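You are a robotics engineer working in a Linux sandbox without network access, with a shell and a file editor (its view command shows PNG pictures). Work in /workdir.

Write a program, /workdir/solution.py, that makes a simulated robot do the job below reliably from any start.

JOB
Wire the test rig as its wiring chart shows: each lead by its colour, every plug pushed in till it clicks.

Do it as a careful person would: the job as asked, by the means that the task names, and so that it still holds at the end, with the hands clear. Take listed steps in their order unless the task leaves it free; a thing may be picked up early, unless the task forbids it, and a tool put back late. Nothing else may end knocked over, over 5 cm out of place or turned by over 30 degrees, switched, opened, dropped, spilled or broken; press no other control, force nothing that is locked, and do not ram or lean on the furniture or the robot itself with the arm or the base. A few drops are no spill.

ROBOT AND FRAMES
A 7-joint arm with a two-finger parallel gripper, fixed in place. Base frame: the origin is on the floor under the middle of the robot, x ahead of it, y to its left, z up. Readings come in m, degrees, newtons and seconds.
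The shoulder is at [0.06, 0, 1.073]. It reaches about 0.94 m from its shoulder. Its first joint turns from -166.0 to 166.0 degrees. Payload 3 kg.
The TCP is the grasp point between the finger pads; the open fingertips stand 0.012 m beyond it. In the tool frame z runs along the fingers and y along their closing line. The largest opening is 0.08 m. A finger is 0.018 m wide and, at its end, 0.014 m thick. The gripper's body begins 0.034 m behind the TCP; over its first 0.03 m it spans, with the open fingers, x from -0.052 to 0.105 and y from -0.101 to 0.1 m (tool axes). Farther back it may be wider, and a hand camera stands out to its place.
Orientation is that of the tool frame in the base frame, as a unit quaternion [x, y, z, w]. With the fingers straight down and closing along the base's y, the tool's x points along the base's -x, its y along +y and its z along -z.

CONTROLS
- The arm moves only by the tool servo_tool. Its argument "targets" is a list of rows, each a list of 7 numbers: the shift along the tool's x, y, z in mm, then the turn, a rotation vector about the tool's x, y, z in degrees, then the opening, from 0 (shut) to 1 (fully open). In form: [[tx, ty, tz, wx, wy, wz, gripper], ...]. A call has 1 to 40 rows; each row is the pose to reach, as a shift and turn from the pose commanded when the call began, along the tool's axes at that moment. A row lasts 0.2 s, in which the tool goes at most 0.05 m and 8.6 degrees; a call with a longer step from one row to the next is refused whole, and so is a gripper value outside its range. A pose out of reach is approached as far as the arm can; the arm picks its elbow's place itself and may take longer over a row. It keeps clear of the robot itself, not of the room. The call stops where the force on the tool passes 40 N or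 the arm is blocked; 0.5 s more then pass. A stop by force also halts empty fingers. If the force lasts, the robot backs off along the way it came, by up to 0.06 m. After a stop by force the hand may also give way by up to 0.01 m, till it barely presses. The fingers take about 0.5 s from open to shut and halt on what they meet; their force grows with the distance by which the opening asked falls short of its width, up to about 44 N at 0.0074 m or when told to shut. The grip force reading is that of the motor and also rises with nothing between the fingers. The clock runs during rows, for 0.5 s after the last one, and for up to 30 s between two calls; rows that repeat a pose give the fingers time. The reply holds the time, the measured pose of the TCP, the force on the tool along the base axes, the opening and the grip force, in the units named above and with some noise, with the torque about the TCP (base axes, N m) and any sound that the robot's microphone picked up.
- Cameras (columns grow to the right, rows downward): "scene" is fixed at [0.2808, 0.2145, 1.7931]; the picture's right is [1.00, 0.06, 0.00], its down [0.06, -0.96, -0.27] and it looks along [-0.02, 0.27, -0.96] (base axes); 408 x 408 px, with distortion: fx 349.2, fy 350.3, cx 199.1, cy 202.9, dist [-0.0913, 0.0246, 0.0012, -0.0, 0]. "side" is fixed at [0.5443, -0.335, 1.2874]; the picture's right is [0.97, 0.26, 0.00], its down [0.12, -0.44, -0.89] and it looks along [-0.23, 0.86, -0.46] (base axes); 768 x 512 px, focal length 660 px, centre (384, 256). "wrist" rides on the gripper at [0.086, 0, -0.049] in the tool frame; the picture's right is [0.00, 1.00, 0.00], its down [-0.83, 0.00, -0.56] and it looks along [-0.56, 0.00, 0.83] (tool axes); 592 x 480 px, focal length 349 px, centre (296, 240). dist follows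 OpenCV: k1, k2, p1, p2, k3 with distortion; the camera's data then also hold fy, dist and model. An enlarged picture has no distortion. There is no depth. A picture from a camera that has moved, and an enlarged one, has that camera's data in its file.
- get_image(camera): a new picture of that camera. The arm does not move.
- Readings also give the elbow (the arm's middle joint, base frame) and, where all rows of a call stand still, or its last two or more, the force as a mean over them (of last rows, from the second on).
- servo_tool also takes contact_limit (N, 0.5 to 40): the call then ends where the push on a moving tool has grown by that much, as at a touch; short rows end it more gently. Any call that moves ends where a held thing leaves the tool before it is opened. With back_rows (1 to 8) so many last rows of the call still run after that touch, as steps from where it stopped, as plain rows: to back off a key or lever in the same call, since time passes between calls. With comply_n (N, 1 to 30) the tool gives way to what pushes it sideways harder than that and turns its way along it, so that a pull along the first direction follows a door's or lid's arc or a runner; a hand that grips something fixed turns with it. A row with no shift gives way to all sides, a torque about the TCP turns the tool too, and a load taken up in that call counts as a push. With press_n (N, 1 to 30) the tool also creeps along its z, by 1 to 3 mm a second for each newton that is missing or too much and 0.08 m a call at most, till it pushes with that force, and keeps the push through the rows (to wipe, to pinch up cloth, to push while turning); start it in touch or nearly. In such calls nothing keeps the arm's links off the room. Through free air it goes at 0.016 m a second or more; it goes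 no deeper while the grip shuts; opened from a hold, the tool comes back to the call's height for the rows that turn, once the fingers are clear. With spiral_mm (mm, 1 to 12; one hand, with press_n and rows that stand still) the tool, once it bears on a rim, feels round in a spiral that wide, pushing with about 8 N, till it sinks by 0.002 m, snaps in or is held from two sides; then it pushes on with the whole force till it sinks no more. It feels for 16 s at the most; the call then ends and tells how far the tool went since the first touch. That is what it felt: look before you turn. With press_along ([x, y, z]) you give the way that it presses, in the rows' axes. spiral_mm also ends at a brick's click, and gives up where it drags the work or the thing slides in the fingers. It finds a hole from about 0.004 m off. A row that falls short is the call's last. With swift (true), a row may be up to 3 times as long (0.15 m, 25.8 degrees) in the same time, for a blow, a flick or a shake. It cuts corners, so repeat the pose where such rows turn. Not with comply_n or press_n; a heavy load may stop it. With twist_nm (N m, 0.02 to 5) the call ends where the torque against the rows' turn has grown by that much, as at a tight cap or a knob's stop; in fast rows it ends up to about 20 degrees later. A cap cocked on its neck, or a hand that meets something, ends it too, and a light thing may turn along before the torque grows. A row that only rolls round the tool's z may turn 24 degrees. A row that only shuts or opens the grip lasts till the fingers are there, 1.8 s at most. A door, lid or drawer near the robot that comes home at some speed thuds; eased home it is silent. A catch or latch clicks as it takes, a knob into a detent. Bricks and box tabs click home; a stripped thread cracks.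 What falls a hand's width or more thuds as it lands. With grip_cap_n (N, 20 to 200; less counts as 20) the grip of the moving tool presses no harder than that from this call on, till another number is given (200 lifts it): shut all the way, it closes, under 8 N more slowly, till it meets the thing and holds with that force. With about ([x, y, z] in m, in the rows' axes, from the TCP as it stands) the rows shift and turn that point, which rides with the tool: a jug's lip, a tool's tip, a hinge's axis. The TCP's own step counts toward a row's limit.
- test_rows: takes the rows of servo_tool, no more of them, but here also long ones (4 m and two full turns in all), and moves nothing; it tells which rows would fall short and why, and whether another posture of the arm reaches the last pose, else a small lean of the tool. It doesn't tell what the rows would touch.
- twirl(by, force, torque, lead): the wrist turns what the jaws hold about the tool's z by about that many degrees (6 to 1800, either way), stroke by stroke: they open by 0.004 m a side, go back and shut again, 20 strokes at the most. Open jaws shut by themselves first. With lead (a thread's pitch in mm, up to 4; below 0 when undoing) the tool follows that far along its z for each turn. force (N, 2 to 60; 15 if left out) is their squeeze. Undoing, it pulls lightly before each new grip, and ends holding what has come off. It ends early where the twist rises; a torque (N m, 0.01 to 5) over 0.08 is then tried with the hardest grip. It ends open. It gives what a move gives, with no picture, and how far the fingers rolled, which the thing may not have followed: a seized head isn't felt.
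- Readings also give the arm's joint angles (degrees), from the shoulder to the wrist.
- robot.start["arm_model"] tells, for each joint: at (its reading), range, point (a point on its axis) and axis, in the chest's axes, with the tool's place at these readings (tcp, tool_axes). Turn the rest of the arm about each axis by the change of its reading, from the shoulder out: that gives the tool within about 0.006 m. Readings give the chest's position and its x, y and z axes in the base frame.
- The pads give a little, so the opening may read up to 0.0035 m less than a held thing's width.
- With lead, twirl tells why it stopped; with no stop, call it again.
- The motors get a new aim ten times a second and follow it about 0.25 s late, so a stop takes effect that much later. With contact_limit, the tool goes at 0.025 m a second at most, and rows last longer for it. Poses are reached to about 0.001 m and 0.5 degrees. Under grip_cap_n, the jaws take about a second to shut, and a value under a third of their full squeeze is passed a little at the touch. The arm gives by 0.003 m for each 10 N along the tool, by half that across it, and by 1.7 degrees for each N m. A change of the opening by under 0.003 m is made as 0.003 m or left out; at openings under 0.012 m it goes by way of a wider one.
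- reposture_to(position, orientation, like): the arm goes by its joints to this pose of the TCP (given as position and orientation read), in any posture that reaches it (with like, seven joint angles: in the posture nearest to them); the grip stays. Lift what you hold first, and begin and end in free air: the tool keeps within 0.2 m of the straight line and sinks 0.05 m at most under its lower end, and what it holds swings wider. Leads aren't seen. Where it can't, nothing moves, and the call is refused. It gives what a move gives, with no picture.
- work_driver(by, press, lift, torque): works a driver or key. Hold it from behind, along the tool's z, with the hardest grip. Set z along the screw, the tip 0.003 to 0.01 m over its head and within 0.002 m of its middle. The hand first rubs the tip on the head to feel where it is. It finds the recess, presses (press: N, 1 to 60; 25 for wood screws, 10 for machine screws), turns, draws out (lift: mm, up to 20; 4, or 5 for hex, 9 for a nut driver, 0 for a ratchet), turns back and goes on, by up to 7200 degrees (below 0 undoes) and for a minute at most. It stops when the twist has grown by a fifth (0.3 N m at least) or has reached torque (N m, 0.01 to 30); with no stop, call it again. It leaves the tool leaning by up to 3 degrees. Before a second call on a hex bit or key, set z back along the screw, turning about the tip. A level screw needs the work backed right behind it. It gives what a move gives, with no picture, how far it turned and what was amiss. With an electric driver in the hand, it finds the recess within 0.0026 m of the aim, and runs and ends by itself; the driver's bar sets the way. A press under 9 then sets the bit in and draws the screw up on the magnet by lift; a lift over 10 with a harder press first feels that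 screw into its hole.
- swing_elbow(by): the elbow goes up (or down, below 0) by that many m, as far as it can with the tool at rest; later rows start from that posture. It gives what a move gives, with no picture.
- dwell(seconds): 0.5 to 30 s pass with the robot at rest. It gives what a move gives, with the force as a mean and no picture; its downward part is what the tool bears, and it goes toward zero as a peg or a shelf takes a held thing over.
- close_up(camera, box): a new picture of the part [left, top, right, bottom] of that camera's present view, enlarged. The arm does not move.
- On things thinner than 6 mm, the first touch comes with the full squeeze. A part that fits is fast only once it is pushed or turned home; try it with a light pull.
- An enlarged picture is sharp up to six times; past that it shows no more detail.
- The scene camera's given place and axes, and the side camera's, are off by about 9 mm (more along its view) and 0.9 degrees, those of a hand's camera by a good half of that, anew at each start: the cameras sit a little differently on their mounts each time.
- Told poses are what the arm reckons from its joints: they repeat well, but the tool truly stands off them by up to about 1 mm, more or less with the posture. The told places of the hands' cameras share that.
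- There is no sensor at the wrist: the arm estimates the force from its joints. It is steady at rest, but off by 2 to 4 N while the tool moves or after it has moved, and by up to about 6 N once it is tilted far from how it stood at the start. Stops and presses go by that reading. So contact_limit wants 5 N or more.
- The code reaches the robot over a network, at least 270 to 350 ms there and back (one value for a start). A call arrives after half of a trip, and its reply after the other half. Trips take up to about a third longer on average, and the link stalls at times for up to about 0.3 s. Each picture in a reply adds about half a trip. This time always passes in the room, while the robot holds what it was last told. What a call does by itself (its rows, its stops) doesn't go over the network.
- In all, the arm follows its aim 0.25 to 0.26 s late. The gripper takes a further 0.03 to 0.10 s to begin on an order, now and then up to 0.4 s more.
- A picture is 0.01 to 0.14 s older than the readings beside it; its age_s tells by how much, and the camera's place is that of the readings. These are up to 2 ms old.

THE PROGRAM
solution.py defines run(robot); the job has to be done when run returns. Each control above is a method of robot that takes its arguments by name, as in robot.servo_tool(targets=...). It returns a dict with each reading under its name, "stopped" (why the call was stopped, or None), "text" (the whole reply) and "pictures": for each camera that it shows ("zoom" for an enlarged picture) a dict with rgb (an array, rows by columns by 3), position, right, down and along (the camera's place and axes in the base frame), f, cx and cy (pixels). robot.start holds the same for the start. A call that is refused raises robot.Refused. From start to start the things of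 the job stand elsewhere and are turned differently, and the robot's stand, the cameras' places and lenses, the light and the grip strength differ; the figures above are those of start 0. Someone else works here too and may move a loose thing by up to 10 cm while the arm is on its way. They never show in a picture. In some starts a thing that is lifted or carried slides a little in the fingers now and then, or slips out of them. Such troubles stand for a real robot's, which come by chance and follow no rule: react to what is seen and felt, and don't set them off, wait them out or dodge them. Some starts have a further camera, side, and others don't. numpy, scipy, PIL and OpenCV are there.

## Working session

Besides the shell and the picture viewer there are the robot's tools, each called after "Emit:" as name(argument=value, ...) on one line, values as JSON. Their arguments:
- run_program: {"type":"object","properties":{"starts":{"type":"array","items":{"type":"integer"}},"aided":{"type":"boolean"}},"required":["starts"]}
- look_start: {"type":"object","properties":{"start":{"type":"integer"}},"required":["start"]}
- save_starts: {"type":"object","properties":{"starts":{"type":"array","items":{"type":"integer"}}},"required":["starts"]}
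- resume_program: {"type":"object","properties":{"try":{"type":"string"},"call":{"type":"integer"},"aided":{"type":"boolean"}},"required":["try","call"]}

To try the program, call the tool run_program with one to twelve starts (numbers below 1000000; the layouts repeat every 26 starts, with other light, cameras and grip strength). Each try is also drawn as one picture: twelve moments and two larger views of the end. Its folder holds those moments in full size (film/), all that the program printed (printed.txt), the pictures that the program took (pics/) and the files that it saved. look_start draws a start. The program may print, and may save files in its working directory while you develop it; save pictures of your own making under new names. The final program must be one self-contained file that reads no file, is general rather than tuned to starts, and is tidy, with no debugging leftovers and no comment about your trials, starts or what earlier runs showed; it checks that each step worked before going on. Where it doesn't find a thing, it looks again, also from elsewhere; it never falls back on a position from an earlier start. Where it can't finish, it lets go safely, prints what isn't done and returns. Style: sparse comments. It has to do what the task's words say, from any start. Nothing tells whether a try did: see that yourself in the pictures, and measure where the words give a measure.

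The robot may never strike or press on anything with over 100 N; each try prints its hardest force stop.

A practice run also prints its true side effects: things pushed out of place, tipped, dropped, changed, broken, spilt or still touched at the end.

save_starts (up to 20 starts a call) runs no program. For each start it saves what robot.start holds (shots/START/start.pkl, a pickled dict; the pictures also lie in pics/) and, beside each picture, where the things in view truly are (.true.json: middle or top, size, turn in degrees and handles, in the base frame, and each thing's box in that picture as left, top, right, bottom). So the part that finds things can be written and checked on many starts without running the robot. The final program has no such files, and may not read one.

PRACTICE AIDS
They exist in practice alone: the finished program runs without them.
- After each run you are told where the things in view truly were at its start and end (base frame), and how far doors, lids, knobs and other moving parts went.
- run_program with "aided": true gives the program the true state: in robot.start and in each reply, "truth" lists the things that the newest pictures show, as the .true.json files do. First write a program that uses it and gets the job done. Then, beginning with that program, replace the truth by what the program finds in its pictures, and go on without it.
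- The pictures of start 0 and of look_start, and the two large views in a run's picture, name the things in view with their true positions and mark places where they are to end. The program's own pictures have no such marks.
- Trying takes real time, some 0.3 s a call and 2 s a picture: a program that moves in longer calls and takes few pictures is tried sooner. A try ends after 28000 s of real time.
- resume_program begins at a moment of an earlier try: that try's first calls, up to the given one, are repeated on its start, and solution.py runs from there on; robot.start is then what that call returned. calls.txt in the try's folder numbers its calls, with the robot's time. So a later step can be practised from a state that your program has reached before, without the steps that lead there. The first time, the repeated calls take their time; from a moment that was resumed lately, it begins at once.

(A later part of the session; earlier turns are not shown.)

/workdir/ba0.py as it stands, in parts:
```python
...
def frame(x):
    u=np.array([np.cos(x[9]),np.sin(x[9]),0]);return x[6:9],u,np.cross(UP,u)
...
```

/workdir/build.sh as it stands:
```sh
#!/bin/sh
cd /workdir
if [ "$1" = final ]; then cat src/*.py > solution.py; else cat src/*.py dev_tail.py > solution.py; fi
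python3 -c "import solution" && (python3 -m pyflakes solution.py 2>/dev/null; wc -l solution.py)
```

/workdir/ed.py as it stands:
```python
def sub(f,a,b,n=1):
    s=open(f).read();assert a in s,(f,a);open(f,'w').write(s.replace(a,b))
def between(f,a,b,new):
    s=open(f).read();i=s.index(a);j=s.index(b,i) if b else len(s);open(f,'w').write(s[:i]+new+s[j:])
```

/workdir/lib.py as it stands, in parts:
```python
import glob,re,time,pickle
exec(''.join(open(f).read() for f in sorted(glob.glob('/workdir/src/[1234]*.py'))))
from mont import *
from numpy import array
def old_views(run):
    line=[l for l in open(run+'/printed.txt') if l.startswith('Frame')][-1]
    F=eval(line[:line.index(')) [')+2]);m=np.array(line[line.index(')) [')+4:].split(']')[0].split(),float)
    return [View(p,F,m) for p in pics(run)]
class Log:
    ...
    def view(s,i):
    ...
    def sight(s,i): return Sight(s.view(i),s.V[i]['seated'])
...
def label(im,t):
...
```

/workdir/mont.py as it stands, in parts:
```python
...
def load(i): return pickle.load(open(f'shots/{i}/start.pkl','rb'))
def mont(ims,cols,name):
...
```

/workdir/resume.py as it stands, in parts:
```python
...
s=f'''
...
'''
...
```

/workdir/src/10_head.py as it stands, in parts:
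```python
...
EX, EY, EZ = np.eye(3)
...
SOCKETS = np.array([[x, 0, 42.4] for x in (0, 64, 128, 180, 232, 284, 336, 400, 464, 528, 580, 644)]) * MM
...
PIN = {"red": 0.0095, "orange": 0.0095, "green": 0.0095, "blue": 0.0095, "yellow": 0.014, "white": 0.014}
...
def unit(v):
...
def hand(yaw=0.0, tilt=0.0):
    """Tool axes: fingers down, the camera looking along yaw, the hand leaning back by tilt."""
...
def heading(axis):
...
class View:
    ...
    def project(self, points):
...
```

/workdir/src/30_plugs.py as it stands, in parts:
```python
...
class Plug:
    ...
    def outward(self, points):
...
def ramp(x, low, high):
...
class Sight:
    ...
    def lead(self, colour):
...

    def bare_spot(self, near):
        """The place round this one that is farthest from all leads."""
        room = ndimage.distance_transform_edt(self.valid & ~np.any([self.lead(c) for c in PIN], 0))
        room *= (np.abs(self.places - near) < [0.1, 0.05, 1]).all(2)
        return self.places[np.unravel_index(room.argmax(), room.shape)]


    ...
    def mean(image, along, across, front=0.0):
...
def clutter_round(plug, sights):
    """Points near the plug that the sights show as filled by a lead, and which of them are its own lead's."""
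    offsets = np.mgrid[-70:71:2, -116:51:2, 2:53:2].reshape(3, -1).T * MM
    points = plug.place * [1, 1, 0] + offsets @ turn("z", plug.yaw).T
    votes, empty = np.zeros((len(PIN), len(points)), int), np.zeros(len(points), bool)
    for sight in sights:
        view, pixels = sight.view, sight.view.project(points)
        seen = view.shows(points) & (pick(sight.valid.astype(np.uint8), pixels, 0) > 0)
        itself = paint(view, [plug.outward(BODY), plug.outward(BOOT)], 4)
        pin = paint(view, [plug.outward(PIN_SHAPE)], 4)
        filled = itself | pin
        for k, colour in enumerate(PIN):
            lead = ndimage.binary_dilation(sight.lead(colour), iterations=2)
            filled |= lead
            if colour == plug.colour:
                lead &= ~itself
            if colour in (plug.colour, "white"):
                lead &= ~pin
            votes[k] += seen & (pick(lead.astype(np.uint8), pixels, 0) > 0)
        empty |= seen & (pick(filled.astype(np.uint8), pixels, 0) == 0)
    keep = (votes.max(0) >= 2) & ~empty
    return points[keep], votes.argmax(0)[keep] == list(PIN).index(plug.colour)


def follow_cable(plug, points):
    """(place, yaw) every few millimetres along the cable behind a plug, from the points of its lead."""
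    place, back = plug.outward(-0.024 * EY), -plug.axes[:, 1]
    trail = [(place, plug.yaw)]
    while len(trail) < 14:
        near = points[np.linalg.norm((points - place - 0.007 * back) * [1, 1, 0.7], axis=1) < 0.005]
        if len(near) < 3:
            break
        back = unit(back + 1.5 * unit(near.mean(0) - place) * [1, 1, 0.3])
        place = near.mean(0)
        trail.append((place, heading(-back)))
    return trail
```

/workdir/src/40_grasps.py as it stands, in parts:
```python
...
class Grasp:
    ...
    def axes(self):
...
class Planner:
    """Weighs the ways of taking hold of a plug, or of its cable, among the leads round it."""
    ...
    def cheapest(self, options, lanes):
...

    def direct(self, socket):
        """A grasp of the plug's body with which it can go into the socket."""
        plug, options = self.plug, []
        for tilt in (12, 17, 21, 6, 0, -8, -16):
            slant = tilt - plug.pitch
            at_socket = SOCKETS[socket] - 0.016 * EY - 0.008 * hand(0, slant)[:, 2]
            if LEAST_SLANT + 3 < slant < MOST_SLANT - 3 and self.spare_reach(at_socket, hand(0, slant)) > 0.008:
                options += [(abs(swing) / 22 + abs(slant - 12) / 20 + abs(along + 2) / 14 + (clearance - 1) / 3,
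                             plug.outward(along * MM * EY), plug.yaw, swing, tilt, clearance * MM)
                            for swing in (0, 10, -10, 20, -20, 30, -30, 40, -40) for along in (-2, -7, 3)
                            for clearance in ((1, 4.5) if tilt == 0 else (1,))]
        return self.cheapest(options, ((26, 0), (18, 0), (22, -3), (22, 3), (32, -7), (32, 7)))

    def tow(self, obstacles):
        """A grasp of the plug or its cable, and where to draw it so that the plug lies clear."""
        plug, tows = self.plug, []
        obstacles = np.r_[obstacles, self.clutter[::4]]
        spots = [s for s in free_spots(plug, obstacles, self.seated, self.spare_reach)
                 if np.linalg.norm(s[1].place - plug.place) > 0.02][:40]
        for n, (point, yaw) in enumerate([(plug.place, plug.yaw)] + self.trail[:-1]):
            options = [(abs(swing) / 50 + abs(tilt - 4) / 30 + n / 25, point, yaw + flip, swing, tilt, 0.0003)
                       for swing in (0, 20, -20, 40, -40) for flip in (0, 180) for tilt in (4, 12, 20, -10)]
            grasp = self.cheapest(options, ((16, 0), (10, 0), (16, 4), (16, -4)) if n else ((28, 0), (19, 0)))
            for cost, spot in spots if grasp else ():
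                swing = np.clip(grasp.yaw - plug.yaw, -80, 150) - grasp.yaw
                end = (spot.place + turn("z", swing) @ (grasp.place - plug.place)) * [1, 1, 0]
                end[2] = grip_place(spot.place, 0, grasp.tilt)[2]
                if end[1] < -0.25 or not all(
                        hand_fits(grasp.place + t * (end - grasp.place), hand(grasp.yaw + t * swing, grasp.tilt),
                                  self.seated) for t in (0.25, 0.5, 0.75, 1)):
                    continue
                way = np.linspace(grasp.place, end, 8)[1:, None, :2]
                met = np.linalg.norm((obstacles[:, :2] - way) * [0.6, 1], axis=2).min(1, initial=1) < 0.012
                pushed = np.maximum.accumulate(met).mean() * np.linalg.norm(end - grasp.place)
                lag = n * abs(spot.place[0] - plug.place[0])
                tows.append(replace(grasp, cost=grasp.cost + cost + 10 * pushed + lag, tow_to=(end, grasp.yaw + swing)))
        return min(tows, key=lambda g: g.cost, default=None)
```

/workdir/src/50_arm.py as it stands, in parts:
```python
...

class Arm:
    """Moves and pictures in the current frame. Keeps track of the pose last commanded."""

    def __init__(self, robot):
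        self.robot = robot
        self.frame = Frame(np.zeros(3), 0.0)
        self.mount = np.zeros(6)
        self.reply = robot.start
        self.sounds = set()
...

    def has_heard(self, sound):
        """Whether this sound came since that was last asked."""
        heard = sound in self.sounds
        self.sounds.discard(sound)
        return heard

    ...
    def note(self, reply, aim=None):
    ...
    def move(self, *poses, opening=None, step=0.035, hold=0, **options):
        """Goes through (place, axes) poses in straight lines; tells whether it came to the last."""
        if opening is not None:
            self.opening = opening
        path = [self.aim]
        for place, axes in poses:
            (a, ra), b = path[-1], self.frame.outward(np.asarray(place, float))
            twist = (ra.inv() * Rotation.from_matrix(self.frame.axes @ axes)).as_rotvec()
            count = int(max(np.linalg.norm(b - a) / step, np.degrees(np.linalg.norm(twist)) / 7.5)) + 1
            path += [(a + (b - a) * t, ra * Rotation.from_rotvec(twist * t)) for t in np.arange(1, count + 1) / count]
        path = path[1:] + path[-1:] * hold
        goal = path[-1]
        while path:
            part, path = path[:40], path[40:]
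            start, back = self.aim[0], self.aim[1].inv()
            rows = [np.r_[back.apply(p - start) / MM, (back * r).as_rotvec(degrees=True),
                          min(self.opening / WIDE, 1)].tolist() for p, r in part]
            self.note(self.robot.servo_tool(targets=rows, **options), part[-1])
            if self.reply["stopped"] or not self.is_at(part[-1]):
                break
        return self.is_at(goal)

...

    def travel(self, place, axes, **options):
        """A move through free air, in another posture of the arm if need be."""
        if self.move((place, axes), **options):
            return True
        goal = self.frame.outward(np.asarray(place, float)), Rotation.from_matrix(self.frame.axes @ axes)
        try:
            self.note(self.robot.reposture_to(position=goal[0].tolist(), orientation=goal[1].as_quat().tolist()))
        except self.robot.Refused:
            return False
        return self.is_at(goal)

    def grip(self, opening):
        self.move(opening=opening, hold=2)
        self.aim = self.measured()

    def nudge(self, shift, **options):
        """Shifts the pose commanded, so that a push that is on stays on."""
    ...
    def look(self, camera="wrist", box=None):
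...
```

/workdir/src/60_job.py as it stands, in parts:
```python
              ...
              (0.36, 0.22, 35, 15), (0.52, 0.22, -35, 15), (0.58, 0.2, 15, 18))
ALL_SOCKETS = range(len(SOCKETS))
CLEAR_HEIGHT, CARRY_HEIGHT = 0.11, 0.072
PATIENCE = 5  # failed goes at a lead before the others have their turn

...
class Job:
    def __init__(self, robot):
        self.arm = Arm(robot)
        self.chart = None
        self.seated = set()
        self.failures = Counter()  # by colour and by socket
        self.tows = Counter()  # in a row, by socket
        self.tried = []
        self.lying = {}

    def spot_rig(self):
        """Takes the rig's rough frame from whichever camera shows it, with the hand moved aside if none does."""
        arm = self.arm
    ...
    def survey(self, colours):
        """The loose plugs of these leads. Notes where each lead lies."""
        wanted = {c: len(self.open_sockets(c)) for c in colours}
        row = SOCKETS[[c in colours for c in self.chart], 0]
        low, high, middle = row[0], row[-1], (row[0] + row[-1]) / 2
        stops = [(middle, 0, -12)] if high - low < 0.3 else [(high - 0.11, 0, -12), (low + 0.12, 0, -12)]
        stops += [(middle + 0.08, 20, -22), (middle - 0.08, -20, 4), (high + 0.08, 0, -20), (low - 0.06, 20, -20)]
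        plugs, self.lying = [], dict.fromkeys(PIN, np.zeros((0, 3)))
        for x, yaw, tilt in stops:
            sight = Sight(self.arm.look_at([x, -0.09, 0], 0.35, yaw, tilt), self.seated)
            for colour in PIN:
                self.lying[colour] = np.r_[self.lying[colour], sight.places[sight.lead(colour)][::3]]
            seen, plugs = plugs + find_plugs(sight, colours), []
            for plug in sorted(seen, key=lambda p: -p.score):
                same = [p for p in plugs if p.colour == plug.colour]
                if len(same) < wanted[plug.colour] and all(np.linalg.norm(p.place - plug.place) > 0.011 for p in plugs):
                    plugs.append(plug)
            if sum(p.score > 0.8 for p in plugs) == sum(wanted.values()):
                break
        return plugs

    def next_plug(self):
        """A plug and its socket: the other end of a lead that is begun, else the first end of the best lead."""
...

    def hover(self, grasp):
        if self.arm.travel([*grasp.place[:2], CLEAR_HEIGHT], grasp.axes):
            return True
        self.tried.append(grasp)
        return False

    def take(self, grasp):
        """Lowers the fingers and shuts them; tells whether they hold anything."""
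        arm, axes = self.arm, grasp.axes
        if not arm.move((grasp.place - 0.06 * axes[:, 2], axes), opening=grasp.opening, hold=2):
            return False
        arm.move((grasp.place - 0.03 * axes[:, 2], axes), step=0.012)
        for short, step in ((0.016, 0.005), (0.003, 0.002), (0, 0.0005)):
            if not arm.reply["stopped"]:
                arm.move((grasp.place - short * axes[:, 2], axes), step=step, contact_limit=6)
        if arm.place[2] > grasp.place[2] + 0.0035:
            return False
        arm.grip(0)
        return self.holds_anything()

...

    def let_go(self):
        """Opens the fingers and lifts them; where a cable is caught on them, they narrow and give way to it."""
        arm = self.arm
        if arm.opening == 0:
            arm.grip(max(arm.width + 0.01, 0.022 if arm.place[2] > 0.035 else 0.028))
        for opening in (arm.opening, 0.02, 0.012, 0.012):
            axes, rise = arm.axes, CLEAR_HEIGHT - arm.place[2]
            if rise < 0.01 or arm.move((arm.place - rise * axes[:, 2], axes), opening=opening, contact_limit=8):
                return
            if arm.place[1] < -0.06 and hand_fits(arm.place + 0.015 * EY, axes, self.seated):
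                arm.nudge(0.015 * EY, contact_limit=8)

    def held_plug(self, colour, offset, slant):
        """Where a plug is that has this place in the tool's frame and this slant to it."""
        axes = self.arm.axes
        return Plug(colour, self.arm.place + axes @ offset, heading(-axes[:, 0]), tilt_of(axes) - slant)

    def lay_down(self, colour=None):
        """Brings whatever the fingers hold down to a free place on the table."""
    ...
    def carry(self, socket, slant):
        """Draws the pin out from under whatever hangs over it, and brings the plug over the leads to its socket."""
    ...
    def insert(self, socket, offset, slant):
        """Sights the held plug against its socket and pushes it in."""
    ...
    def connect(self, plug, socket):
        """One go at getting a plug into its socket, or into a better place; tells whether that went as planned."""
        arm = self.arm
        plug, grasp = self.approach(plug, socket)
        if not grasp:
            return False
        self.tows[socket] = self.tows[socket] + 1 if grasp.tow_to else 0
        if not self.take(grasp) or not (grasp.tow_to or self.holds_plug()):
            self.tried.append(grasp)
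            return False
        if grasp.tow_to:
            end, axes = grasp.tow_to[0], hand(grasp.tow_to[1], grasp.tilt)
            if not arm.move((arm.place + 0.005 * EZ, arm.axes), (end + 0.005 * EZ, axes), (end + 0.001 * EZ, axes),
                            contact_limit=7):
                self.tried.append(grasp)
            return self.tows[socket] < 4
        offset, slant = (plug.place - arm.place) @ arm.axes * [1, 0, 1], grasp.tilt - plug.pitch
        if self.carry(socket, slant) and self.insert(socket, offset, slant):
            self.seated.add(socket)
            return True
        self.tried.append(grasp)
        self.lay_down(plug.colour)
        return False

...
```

View /workdir/v/a.png

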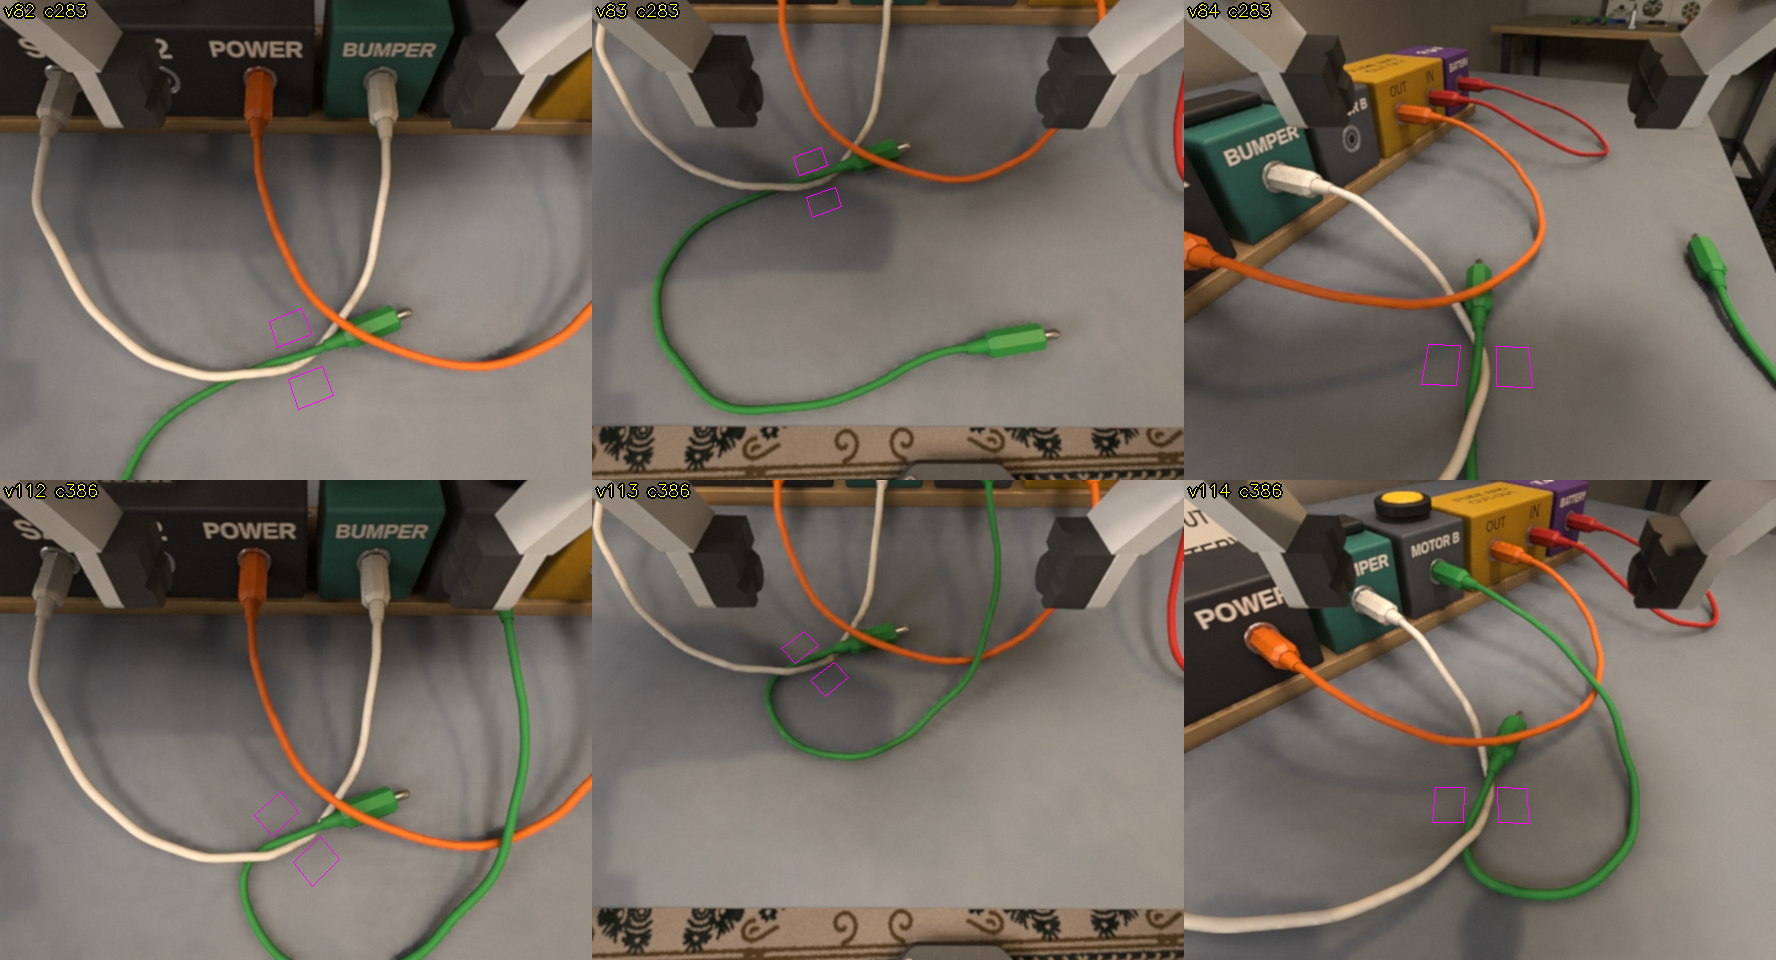

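```bash
cd /workdir; cat > t19.py <<'E'
from lib import *
import sys
run=sys.argv[1];L=Log('runs/'+run);want=[int(a) for a in sys.argv[2:]]
COL=dict(red=(255,0,0),orange=(255,128,0),yellow=(255,255,0),green=(0,200,0),blue=(60,60,255),white=(255,255,255))
ims=[]
for name,n,a,r in L.ev:
    if name=='plan' and n in want:
        S=[L.sight(v[1]) for v in a[3]];plug=Plug(**a[1][1])
        P=Planner(plug,S,set(),None,[])
        print(n,len(P.trail),[(p*1000).round().astype(int).tolist() for p,_ in P.trail])
        for s in S[-3:]:
            im=(s.view.rgb*0.3).astype(np.uint8)
            for c in COL: im[s.lead(c)]=COL[c]
            for p,_ in P.trail: cv2.circle(im,tuple(s.view.project(p).round().astype(int).tolist()),2,(255,0,255),-1)
            ims.append(label(im[::-1,::-1],f'c{n}'))
mont(ims,3,'v/a.png')
E
python3 t19.py 026_start281 283 386
```

```text
283 6 [[370, -133, 7], [363, -136, 7], [357, -138, 7], [350, -140, 6], [344, -141, 5], [340, -142, 3]]
386 14 [[372, -133, 8], [365, -136, 8], [359, -138, 7], [352, -140, 6], [347, -142, 6], [341, -146, 4], [337, -150, 4], [334, -156, 4], [333, -162, 3], [335, -166, 4], [338, -172, 4], [341, -178, 5], [346, -183, 4], [351, -189, 5]]
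```

View /workdir/v/a.png

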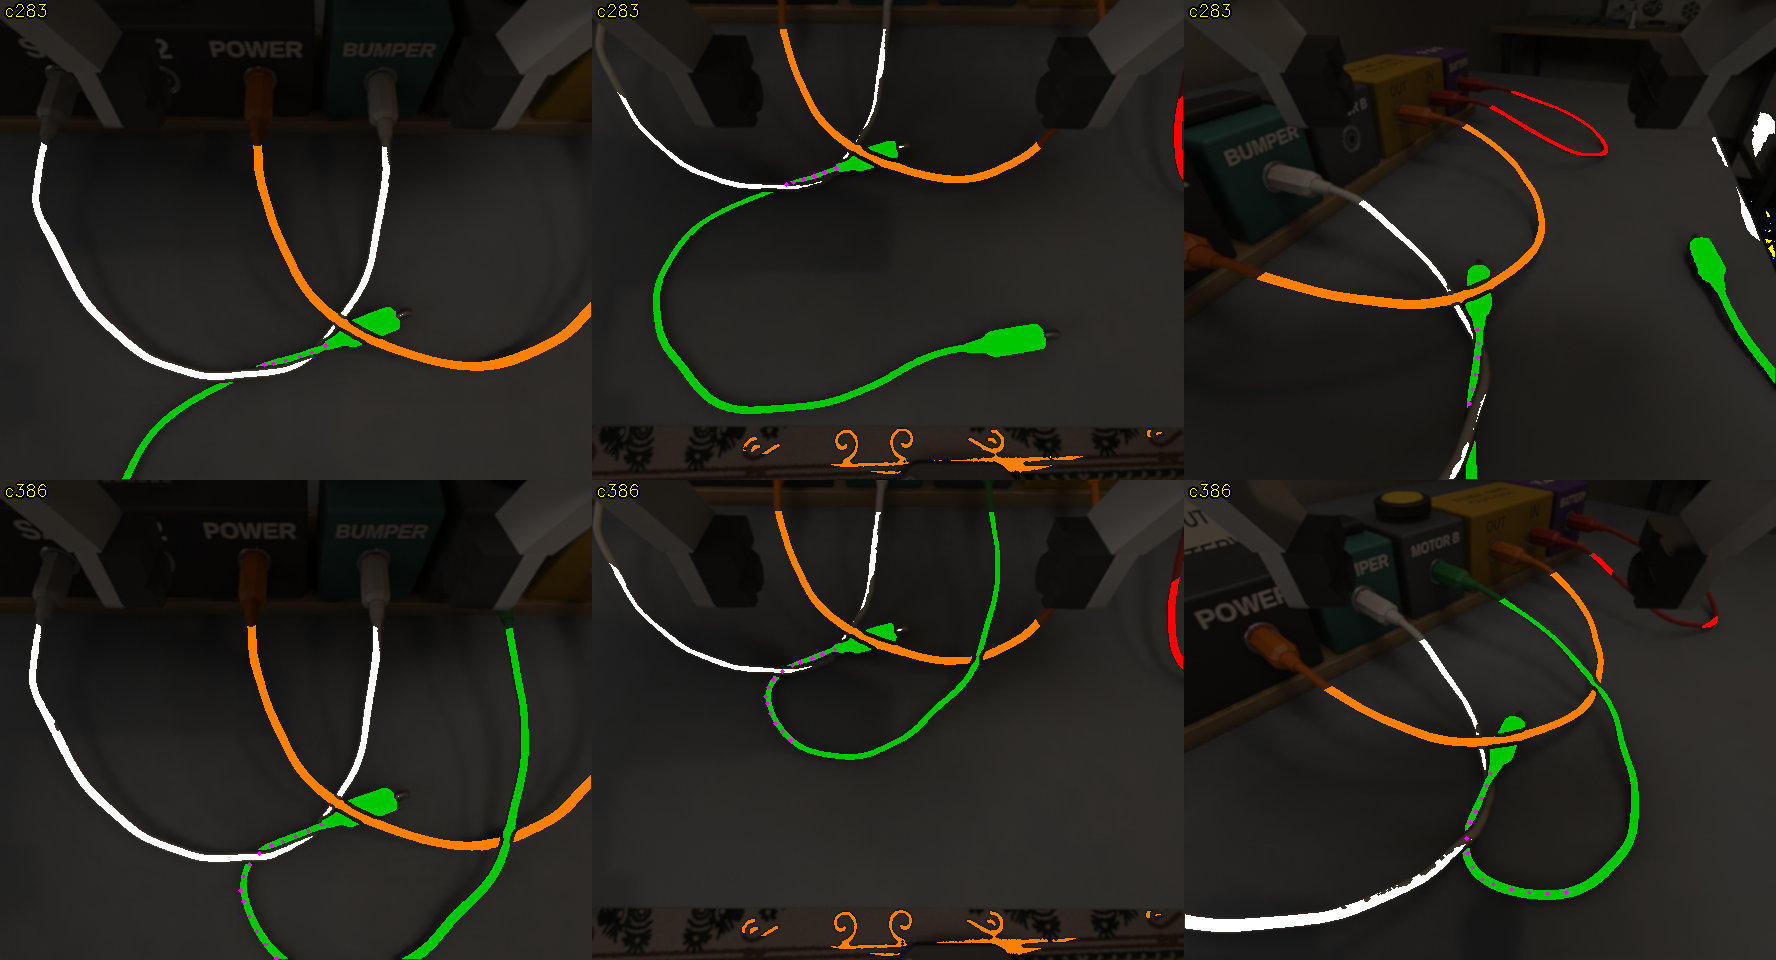

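```bash
cd /workdir && cat > t20.py <<'E'
import sys,glob,pickle,numpy as np
R=[]
for pre in sys.argv[1:]:
  for d in sorted(glob.glob(f'runs/{pre}_*')):
    try: ev=pickle.load(open(d+'/log.pkl','rb'))['ev']
    except Exception: continue
    goes=[];last=None;took=False
    for name,n,a,r in ev:
        if name=='plan': last=(a[1][1],a[2],r and r[1]);took=False
        if name=='take': took=r
        if name=='connect': goes.append((n,a[2],last,took));last=None
    for i,(n,k,l,took) in enumerate(goes):
        if l and l[2] and l[2]['tow_to'] and took:
            p,_,g=l
            nx=[x for x in goes[i+1:] if x[1]==k and x[2]]
            if not nx: continue
            q,_,h=nx[0][2]
            off=np.linalg.norm((g['place']-p['place'])[:2]);pull=np.linalg.norm((g['tow_to'][0]-p['place'])[:2])-off
            R.append((off*1000,pull*1000,bool(h and not h['tow_to'] and h['cost']<1.2),g['cost']))
R=np.array(R);print(len(R))
for a,b in((0,18),(18,45),(45,70),(70,200)):
    print('off',a,b,[ (f'{c}..{d}',int(m.sum()),round(float(R[m,2].mean()),2) if m.any() else None) for c,d in((-200,0),(0,20),(20,45),(45,300)) for m in [(R[:,0]>=a)&(R[:,0]<b)&(R[:,1]>=c)&(R[:,1]<d)]])
E
python3 t20.py 019 020 022 026
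```

```text
148
off 0 18 [('-200..0', 0, None), ('0..20', 0, None), ('20..45', 2, 1.0), ('45..300', 4, 0.5)]
off 18 45 [('-200..0', 5, 0.8), ('0..20', 6, 0.83), ('20..45', 10, 0.8), ('45..300', 45, 0.87)]
off 45 70 [('-200..0', 1, 0.0), ('0..20', 5, 0.4), ('20..45', 16, 0.88), ('45..300', 20, 0.85)]
off 70 200 [('-200..0', 10, 0.1), ('0..20', 2, 0.0), ('20..45', 9, 0.78), ('45..300', 13, 0.62)]
```

```bash
cd /workdir && python3 - <<'E'
from ed import *
f='src/30_plugs.py'
between(f,'def follow_cable(',None,'''def follow_cable(plug, points):
    """(place, yaw) every few millimetres along the cable behind a plug, straight on where another lead hides it."""
    place, back = plug.outward(-0.024 * EY), -plug.axes[:, 1]
    trail, hidden = [(place, plug.yaw)], 0
    while len(trail) < 14 and hidden < 4:
        onward = place + 0.007 * back
        near = points[np.linalg.norm((points - onward) * [1, 1, 0.7], axis=1) < 0.005 + 0.001 * hidden]
        hidden = hidden + 1 if len(near) < 3 else 0
        if not hidden:
            onward = near.mean(0)
            back = unit(back + 1.5 * unit(onward - place) * [1, 1, 0.3])
        place = onward
        trail.append((place, heading(-back)))
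    return trail[:len(trail) - hidden]


''')
sub(f,'''    def bare_spot(self''','''    def pale_lines(self):
        """Whatever is thin and brighter than its sides, as a white cable is even in the shade."""
        red = cv2.GaussianBlur(self.view.rgb[..., 0], (0, 0), 1.2) + 8.0
        return self.valid & (red > 1.3 * ndimage.grey_opening(red, int(0.007 * self.view.f[0] / self.view.eye[2])))

    def bare_spot(self''')
sub(f,'filled = itself | pin\n','filled = itself | pin | sight.pale_lines()\n')

f='src/40_grasps.py'
sub(f,'''                lag = n * abs(spot.place[0] - plug.place[0])
''','''                pull = np.linalg.norm(end - plug.place) - np.linalg.norm(grasp.place - plug.place)
                lag = n * abs(spot.place[0] - plug.place[0]) + 2 * ramp(n, 2, 6) * ramp(pull, 0.035, 0.01)
''')
sub(f,'''    def direct(self, socket):
        """A grasp of the plug's body with which it can go into the socket."""
        plug, options = self.plug, []
''','''    def snag(self, socket):
        """The cost of carrying the plug back against another lead that lies over its cable."""
        line = np.array([self.plug.outward(-0.015 * EY)] + [place for place, _ in self.trail[:6]])
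        over = self.clutter[~self.own, None] - line
        crossed = ((np.linalg.norm(over[..., :2], axis=2) < 0.004) & (over[..., 2] > 0.003)).any(1).sum()
        return 4 * ramp(crossed, 2, 8) * ramp((self.plug.place - SOCKETS[socket]) @ self.plug.axes[:, 1], 0.02, 0.1)

    def direct(self, socket):
        """A grasp of the plug's body with which it can go into the socket."""
        plug, options = self.plug, []
''')
sub(f,'''        return self.cheapest(options, ((26, 0), (18, 0), (22, -3), (22, 3), (32, -7), (32, 7)))
''','''        grasp = self.cheapest(options, ((26, 0), (18, 0), (22, -3), (22, 3), (32, -7), (32, 7)))
        return grasp and replace(grasp, cost=grasp.cost + self.snag(socket))
''')

f='src/50_arm.py'
between(f,'    def travel(self','    def grip(self','''    def travel(self, place, axes, **options):
        """A move through free air. Where it takes another posture, the arm changes to that high over the table."""
        if self.move((place, axes), **options) or self.was_held_up():
            return not self.was_held_up()
        here, there = ([*p[:2], max(p[2], POSTURE_HEIGHT)] for p in (self.place, place))
        self.move((here, self.axes))
        try:
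            self.note(self.robot.reposture_to(position=self.frame.outward(np.array(there)).tolist(),
                                              orientation=self.rotation(axes).as_quat().tolist()))
        except self.robot.Refused:
            return False
        return self.move((place, axes))

''')
sub(f,'''    def has_heard(self''','''    def rotation(self, axes):
        return Rotation.from_matrix(self.frame.axes @ axes)

    def was_held_up(self):
        return "force" in str(self.reply["stopped"])

    def has_heard(self''')
sub(f,'(ra.inv() * Rotation.from_matrix(self.frame.axes @ axes))','(ra.inv() * self.rotation(axes))')
sub(f,'class Arm:','POSTURE_HEIGHT = 0.28\n\n\nclass Arm:')

f='src/60_job.py'
sub(f,'CLEAR_HEIGHT, CARRY_HEIGHT = 0.11, 0.072\n','CARRY_HEIGHT, CLEAR_HEIGHT = 0.072, 0.11\nFREE_HEIGHT = 0.2  # no lead that hangs between two sockets reaches so high\n')
sub(f,'''        self.lying = {}

''','''        self.lying = {}
        self.entry = None  # where the fingers last went down among the leads

''')
between(f,'    def hover(self','    def take(self','''    def hover(self, grasp):
        arm, place = self.arm, [*grasp.place[:2], CLEAR_HEIGHT]
        yaw = heading(-arm.axes[:, 0])
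        if abs(grasp.yaw - yaw) > 160:
            arm.move((place, hand((grasp.yaw + yaw) / 2, grasp.tilt)))
        if arm.travel(place, grasp.axes):
            return True
        self.tried.append(grasp)
        return False

''')
sub(f,'''        arm, axes = self.arm, grasp.axes
        if not arm.move((grasp.place - 0.06''','''        arm, axes, self.entry = self.arm, grasp.axes, grasp
        if not arm.move((grasp.place - 0.06''')
between(f,'    def let_go(self','    def held_plug(self','''    def go_back(self):
        """Returns, level, to over where the fingers went down; a lead that they drag along lies slack there."""
        arm = self.arm
        if self.entry:
            place = np.array([*self.entry.place[:2], arm.place[2]])
            arm.nudge(0.01 * (place - arm.place) / max(np.linalg.norm(place - arm.place), 0.01), step=0.003)
            arm.move((place, self.entry.axes), contact_limit=9)

    def let_go(self):
        """Opens the fingers and lifts them gently, till no lead can hang on them any more."""
        arm = self.arm
        if arm.opening == 0:
            arm.grip(max(arm.width + 0.01, 0.022 if arm.place[2] > 0.035 else 0.028))
        for opening in (arm.opening, 0.02, 0.016, 0.03, 0.016):
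            top = arm.place - max(FREE_HEIGHT - arm.place[2], 0) * arm.axes[:, 2]
            top[1] = min(top[1], max(arm.place[1] - 0.02, -0.04))
            arm.move((top, arm.axes), opening=opening, contact_limit=8)
            if not arm.was_held_up():
                return
            self.go_back()

''')
sub(f,'''        if self.carry(socket, slant) and self.insert(socket, offset, slant):
            self.seated.add(socket)
            return True
''','''        if not self.carry(socket, slant):
            self.go_back()
        elif self.insert(socket, offset, slant):
            self.seated.add(socket)
            return True
''')
E
./build.sh; awk 'length>120' src/*.py; cat runs/02[0-6]*/trace.txt runs/019*/trace.txt | grep -o " w [0-9.]* [a-z]* .*" | sed 's/ w [0-9.]* //; s/[0-9.]\+/N/g' | cut -c1-70 | sort | uniq -c | sort -rn | head -20
sed -i 's/            for c in COL: im\[s.lead(c)\]=COL\[c\]/            im[s.pale_lines()]=(0,160,160)\n&/' t19.py; python3 t19.py 026_start281 283 386
```

```text
1503 solution.py
   9503  
    451 snap 
     80  stopped in row N: the force on the tool changed b
     66  stopped in row N: the force on the tool changed by
      4  the force on the tool passed its limit at N N (th
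      3  stopped in row N: the force on the tool passed its
      2 pop 
      1 snap stopped in row N: it sank and bears again, or is h
      1  stopped in row N: it sank and bears again, or is h
283 14 [[370, -133, 7], [363, -136, 6], [357, -138, 6], [350, -140, 5], [344, -141, 5], [340, -142, 3], [333, -143, 3], [325, -148, 4], [319, -152, 4], [313, -155, 4], [307, -158, 4], [301, -162, 4], [295, -166, 4], [291, -171, 4]]
386 14 [[372, -133, 8], [365, -136, 7], [359, -138, 7], [352, -140, 6], [347, -142, 6], [341, -146, 4], [337, -150, 4], [334, -156, 4], [333, -162, 3], [335, -166, 4], [338, -172, 4], [341, -178, 5], [346, -183, 4], [351, -188, 5]]
```

View /workdir/v/a.png

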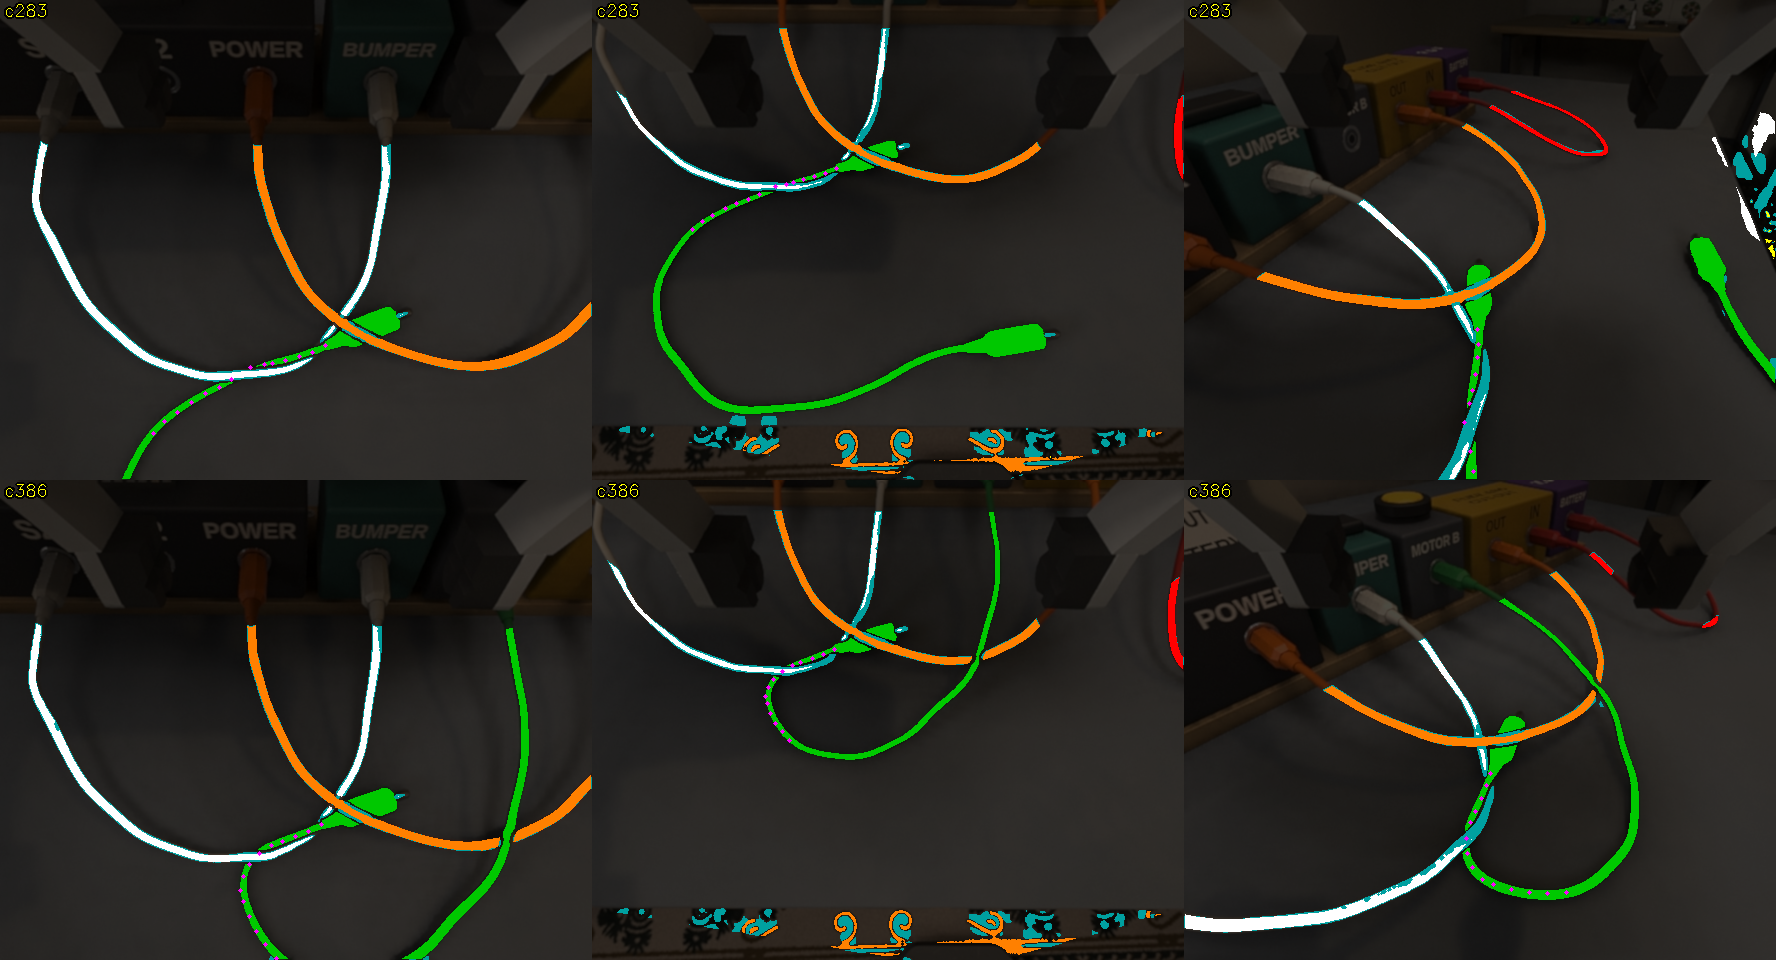

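```bash
cd /workdir && python3 - <<'E'
from ed import *
f='src/30_plugs.py'
sub(f,'''        filled = itself | pin | sight.pale_lines()
        for k, colour in enumerate(PIN):
            lead = ndimage.binary_dilation(sight.lead(colour), iterations=2)
            filled |= lead
''','''        leads, pale = {c: ndimage.binary_dilation(sight.lead(c), iterations=2) for c in PIN}, sight.pale_lines()
        leads["white"] |= pale & ~ndimage.binary_dilation(leads["red"] | leads["orange"] | leads["yellow"])
        filled = np.any([itself, pin, pale, *leads.values()], 0)
        for k, (colour, lead) in enumerate(leads.items()):
''')
E
./build.sh; cat > t21.py <<'E'
from lib import *
import sys
from multiprocessing import Pool
def f(run):
    L=Log(run);last=None;out=[];N=0
    for name,n,a,r in L.ev:
        if name=='plan': last=(a,r,n)
        if name=='carry':
            a_,g,n_=last;plug=Plug(**a_[1][1]);k=a_[2];N+=1
            back=(plug.place-SOCKETS[k])@plug.axes[:,1]
            if back>0.02 or not r:
                P=Planner(plug,[L.sight(v[1]) for v in a_[3]],set(),None,[])
                s=P.snag(k)
                if s>0 or not r: out.append(f'{run[5:]} {n_} {plug.colour} k{k} back {back*1000:.0f} snag {s:.1f} cost {g[1]["cost"]:.1f} carry {r}')
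    return N,out
R=[r for p in sys.argv[1:] for r in sorted(glob.glob(f'runs/{p}_*'))]
res=Pool(4).map(f,R);print(sum(n for n,_ in res));print('\n'.join(l for _,o in res for l in o))
E
nproc; timeout 550 python3 t21.py 019 020 022 026
```

```text
1503 solution.py
2
449
019_start212 222 green k5 back 26 snag 0.3 cost 0.1 carry True
019_start215 270 yellow k3 back 41 snag 1.0 cost 0.6 carry True
019_start221 332 blue k2 back -144 snag 0.0 cost 0.8 carry False
020_start214 406 blue k2 back 83 snag 1.6 cost 0.1 carry True
022_start229 492 green k5 back 52 snag 1.6 cost 5.7 carry False
026_start273 283 orange k6 back 230 snag 4.0 cost 0.5 carry False
026_start273 316 orange k6 back 198 snag 0.0 cost 0.6 carry False
```

```bash
cd /workdir && cat > x_hook.py <<'E'

def _wire(self):
    self.arm.opening = 0
    self.entry = Grasp(np.array([0.591, -0.1237, 0.0146]), -79, 12, 0.018, 0)
    if not self.carry(6, 14):
        self.go_back()
    self.arm.look()
    self.lay_down('orange')
    self.arm.look()
    self.let_go()
    self.arm.look()
    for _ in range(3):
        if 6 in self.seated: break
        self.connect(*self.next_plug()); self.let_go()
Job.wire = _wire
E
python3 resume.py 026_start273 289 x_hook.py
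```

```text
1503 solution.py
```

Emit:
resume_program(try="026_start273", call=289)

```text
start 273: the program ran to its end; ended at 616 s after 6 calls; force stops 0; side effects: rig orange b is still touched; picture: runs/027_start273/film.png
truly, at the start (base frame, m): blue lead middle [0.385, 0.468, 0.743]; blue plug middle [0.486, 0.487, 0.746], turned -94.0 degrees; blue plug middle [0.479, 0.433, 0.747], turned -95.0 degrees; yellow lead middle [0.475, 0.425, 0.743]; yellow plug middle [0.576, 0.443, 0.746], turned -95.0 degrees; yellow plug middle [0.572, 0.391, 0.746], turned -95.0 degrees; white lead middle [0.477, 0.279, 0.743]; white plug middle [0.56, 0.34, 0.746], turned -68.0 degrees; white plug middle [0.579, 0.292, 0.746], turned -68.0 degrees; green lead middle [0.491, 0.179, 0.744]; green plug middle [0.581, 0.223, 0.746], turned -78.0 degrees; green plug middle [0.592, 0.172, 0.746], turned -81.0 degrees; orange lead middle [0.497, 0.096, 0.744]; orange plug middle [0.597, 0.095, 0.747], turned -107.0 degrees; orange plug middle [0.585, 0.043, 0.746], turned -105.0 degrees; red lead middle [0.441, -0.06, 0.743]
truly, at the end (base frame, m): blue lead middle [0.385, 0.468, 0.743]; blue plug middle [0.486, 0.487, 0.746], turned -94.0 degrees; blue plug middle [0.479, 0.433, 0.747], turned -95.0 degrees; yellow lead middle [0.475, 0.425, 0.743]; yellow plug middle [0.576, 0.443, 0.746], turned -95.0 degrees; yellow plug middle [0.572, 0.391, 0.746], turned -95.0 degrees; white lead middle [0.477, 0.279, 0.743]; white plug middle [0.56, 0.34, 0.746], turned -68.0 degrees; white plug middle [0.579, 0.292, 0.746], turned -68.0 degrees; green lead middle [0.542, 0.18, 0.763]; green plug middle [0.631, 0.27, 0.782], turned -90.0 degrees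; green plug middle [0.631, 0.09, 0.782], turned -90.0 degrees; orange lead middle [0.534, 0.065, 0.774]; orange plug middle [0.631, 0.026, 0.782], turned -90.0 degrees; orange plug middle [0.52, -0.039, 0.804], turned -169.0 degrees; red lead middle [0.537, -0.041, 0.787]
Traceback (most recent call last):
  File "solution.py", line 1498, in run
    _run(_rec)
    ~~~~^^^^^^
  File "solution.py", line 1414, in run
    job.wire()
    ~~~~~~~~^^
  File "solution.py", line 1523, in _wire
    self.lay_down('orange')
    ~~~~~~~~~~~~~^^^^^^^^^^
  File "solution.py", line 1461, in g
    r = f(*a, **k)
  File "solution.py", line 1248, in lay_down
    spots = free_spots(Plug(colour, here, 0.0), self.obstacles(colour), self.seated, arm.spare_reach)
                                                ~~~~~~~~~~~~~~^^^^^^^^
  File "solution.py", line 1151, in obstacles
    points.append(self.lying[other])
                  ~~~~~~~~~~^^^^^^^
KeyError: 'yellow'

seated 5 tows {} fails cpu 1 real 37
```

```bash
cd /workdir && python3 - <<'E'
from ed import *
f='src/60_job.py'
sub(f,'        self.lying = {}\n','        self.lying = dict.fromkeys(PIN, NO_POINTS)\n')
sub(f,'np.zeros((0, 3))','NO_POINTS')
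sub(f,'ALL_SOCKETS = range(len(SOCKETS))\n','ALL_SOCKETS = range(len(SOCKETS))\nNO_POINTS = np.zeros((0, 3))\n')
E
python3 resume.py 026_start273 289 x_hook.py
```

```text
1504 solution.py
```

Emit:
resume_program(try="026_start273", call=289)

```text
start 273: the program ran to its end; ended at 781 s after 78 calls; force stops 0; side effects: none; picture: runs/028_start273/film.png
truly, at the start (base frame, m): blue lead middle [0.385, 0.468, 0.743]; blue plug middle [0.486, 0.487, 0.746], turned -94.0 degrees; blue plug middle [0.479, 0.433, 0.747], turned -95.0 degrees; yellow lead middle [0.475, 0.425, 0.743]; yellow plug middle [0.576, 0.443, 0.746], turned -95.0 degrees; yellow plug middle [0.572, 0.391, 0.746], turned -95.0 degrees; white lead middle [0.477, 0.279, 0.743]; white plug middle [0.56, 0.34, 0.746], turned -68.0 degrees; white plug middle [0.579, 0.292, 0.746], turned -68.0 degrees; green lead middle [0.491, 0.179, 0.744]; green plug middle [0.581, 0.223, 0.746], turned -78.0 degrees; green plug middle [0.592, 0.172, 0.746], turned -81.0 degrees; orange lead middle [0.497, 0.096, 0.744]; orange plug middle [0.597, 0.095, 0.747], turned -107.0 degrees; orange plug middle [0.585, 0.043, 0.746], turned -105.0 degrees; red lead middle [0.441, -0.06, 0.743]
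truly, at the end (base frame, m): blue lead middle [0.385, 0.468, 0.743]; blue plug middle [0.486, 0.487, 0.746], turned -94.0 degrees; blue plug middle [0.479, 0.433, 0.747], turned -95.0 degrees; yellow lead middle [0.475, 0.425, 0.743]; yellow plug middle [0.576, 0.443, 0.746], turned -95.0 degrees; yellow plug middle [0.572, 0.391, 0.746], turned -95.0 degrees; white lead middle [0.477, 0.279, 0.743]; white plug middle [0.56, 0.34, 0.746], turned -68.0 degrees; white plug middle [0.579, 0.292, 0.746], turned -68.0 degrees; green lead middle [0.552, 0.158, 0.761]; green plug middle [0.631, 0.27, 0.782], turned -89.0 degrees; green plug middle [0.631, 0.09, 0.782], turned -90.0 degrees; orange lead middle [0.605, 0.151, 0.776]; orange plug middle [0.631, 0.026, 0.782], turned -90.0 degrees; orange plug middle [0.631, 0.218, 0.782], turned -90.0 degrees; red lead middle [0.535, -0.044, 0.763]
seated 6 tows {} fails cpu 9 real 246
```

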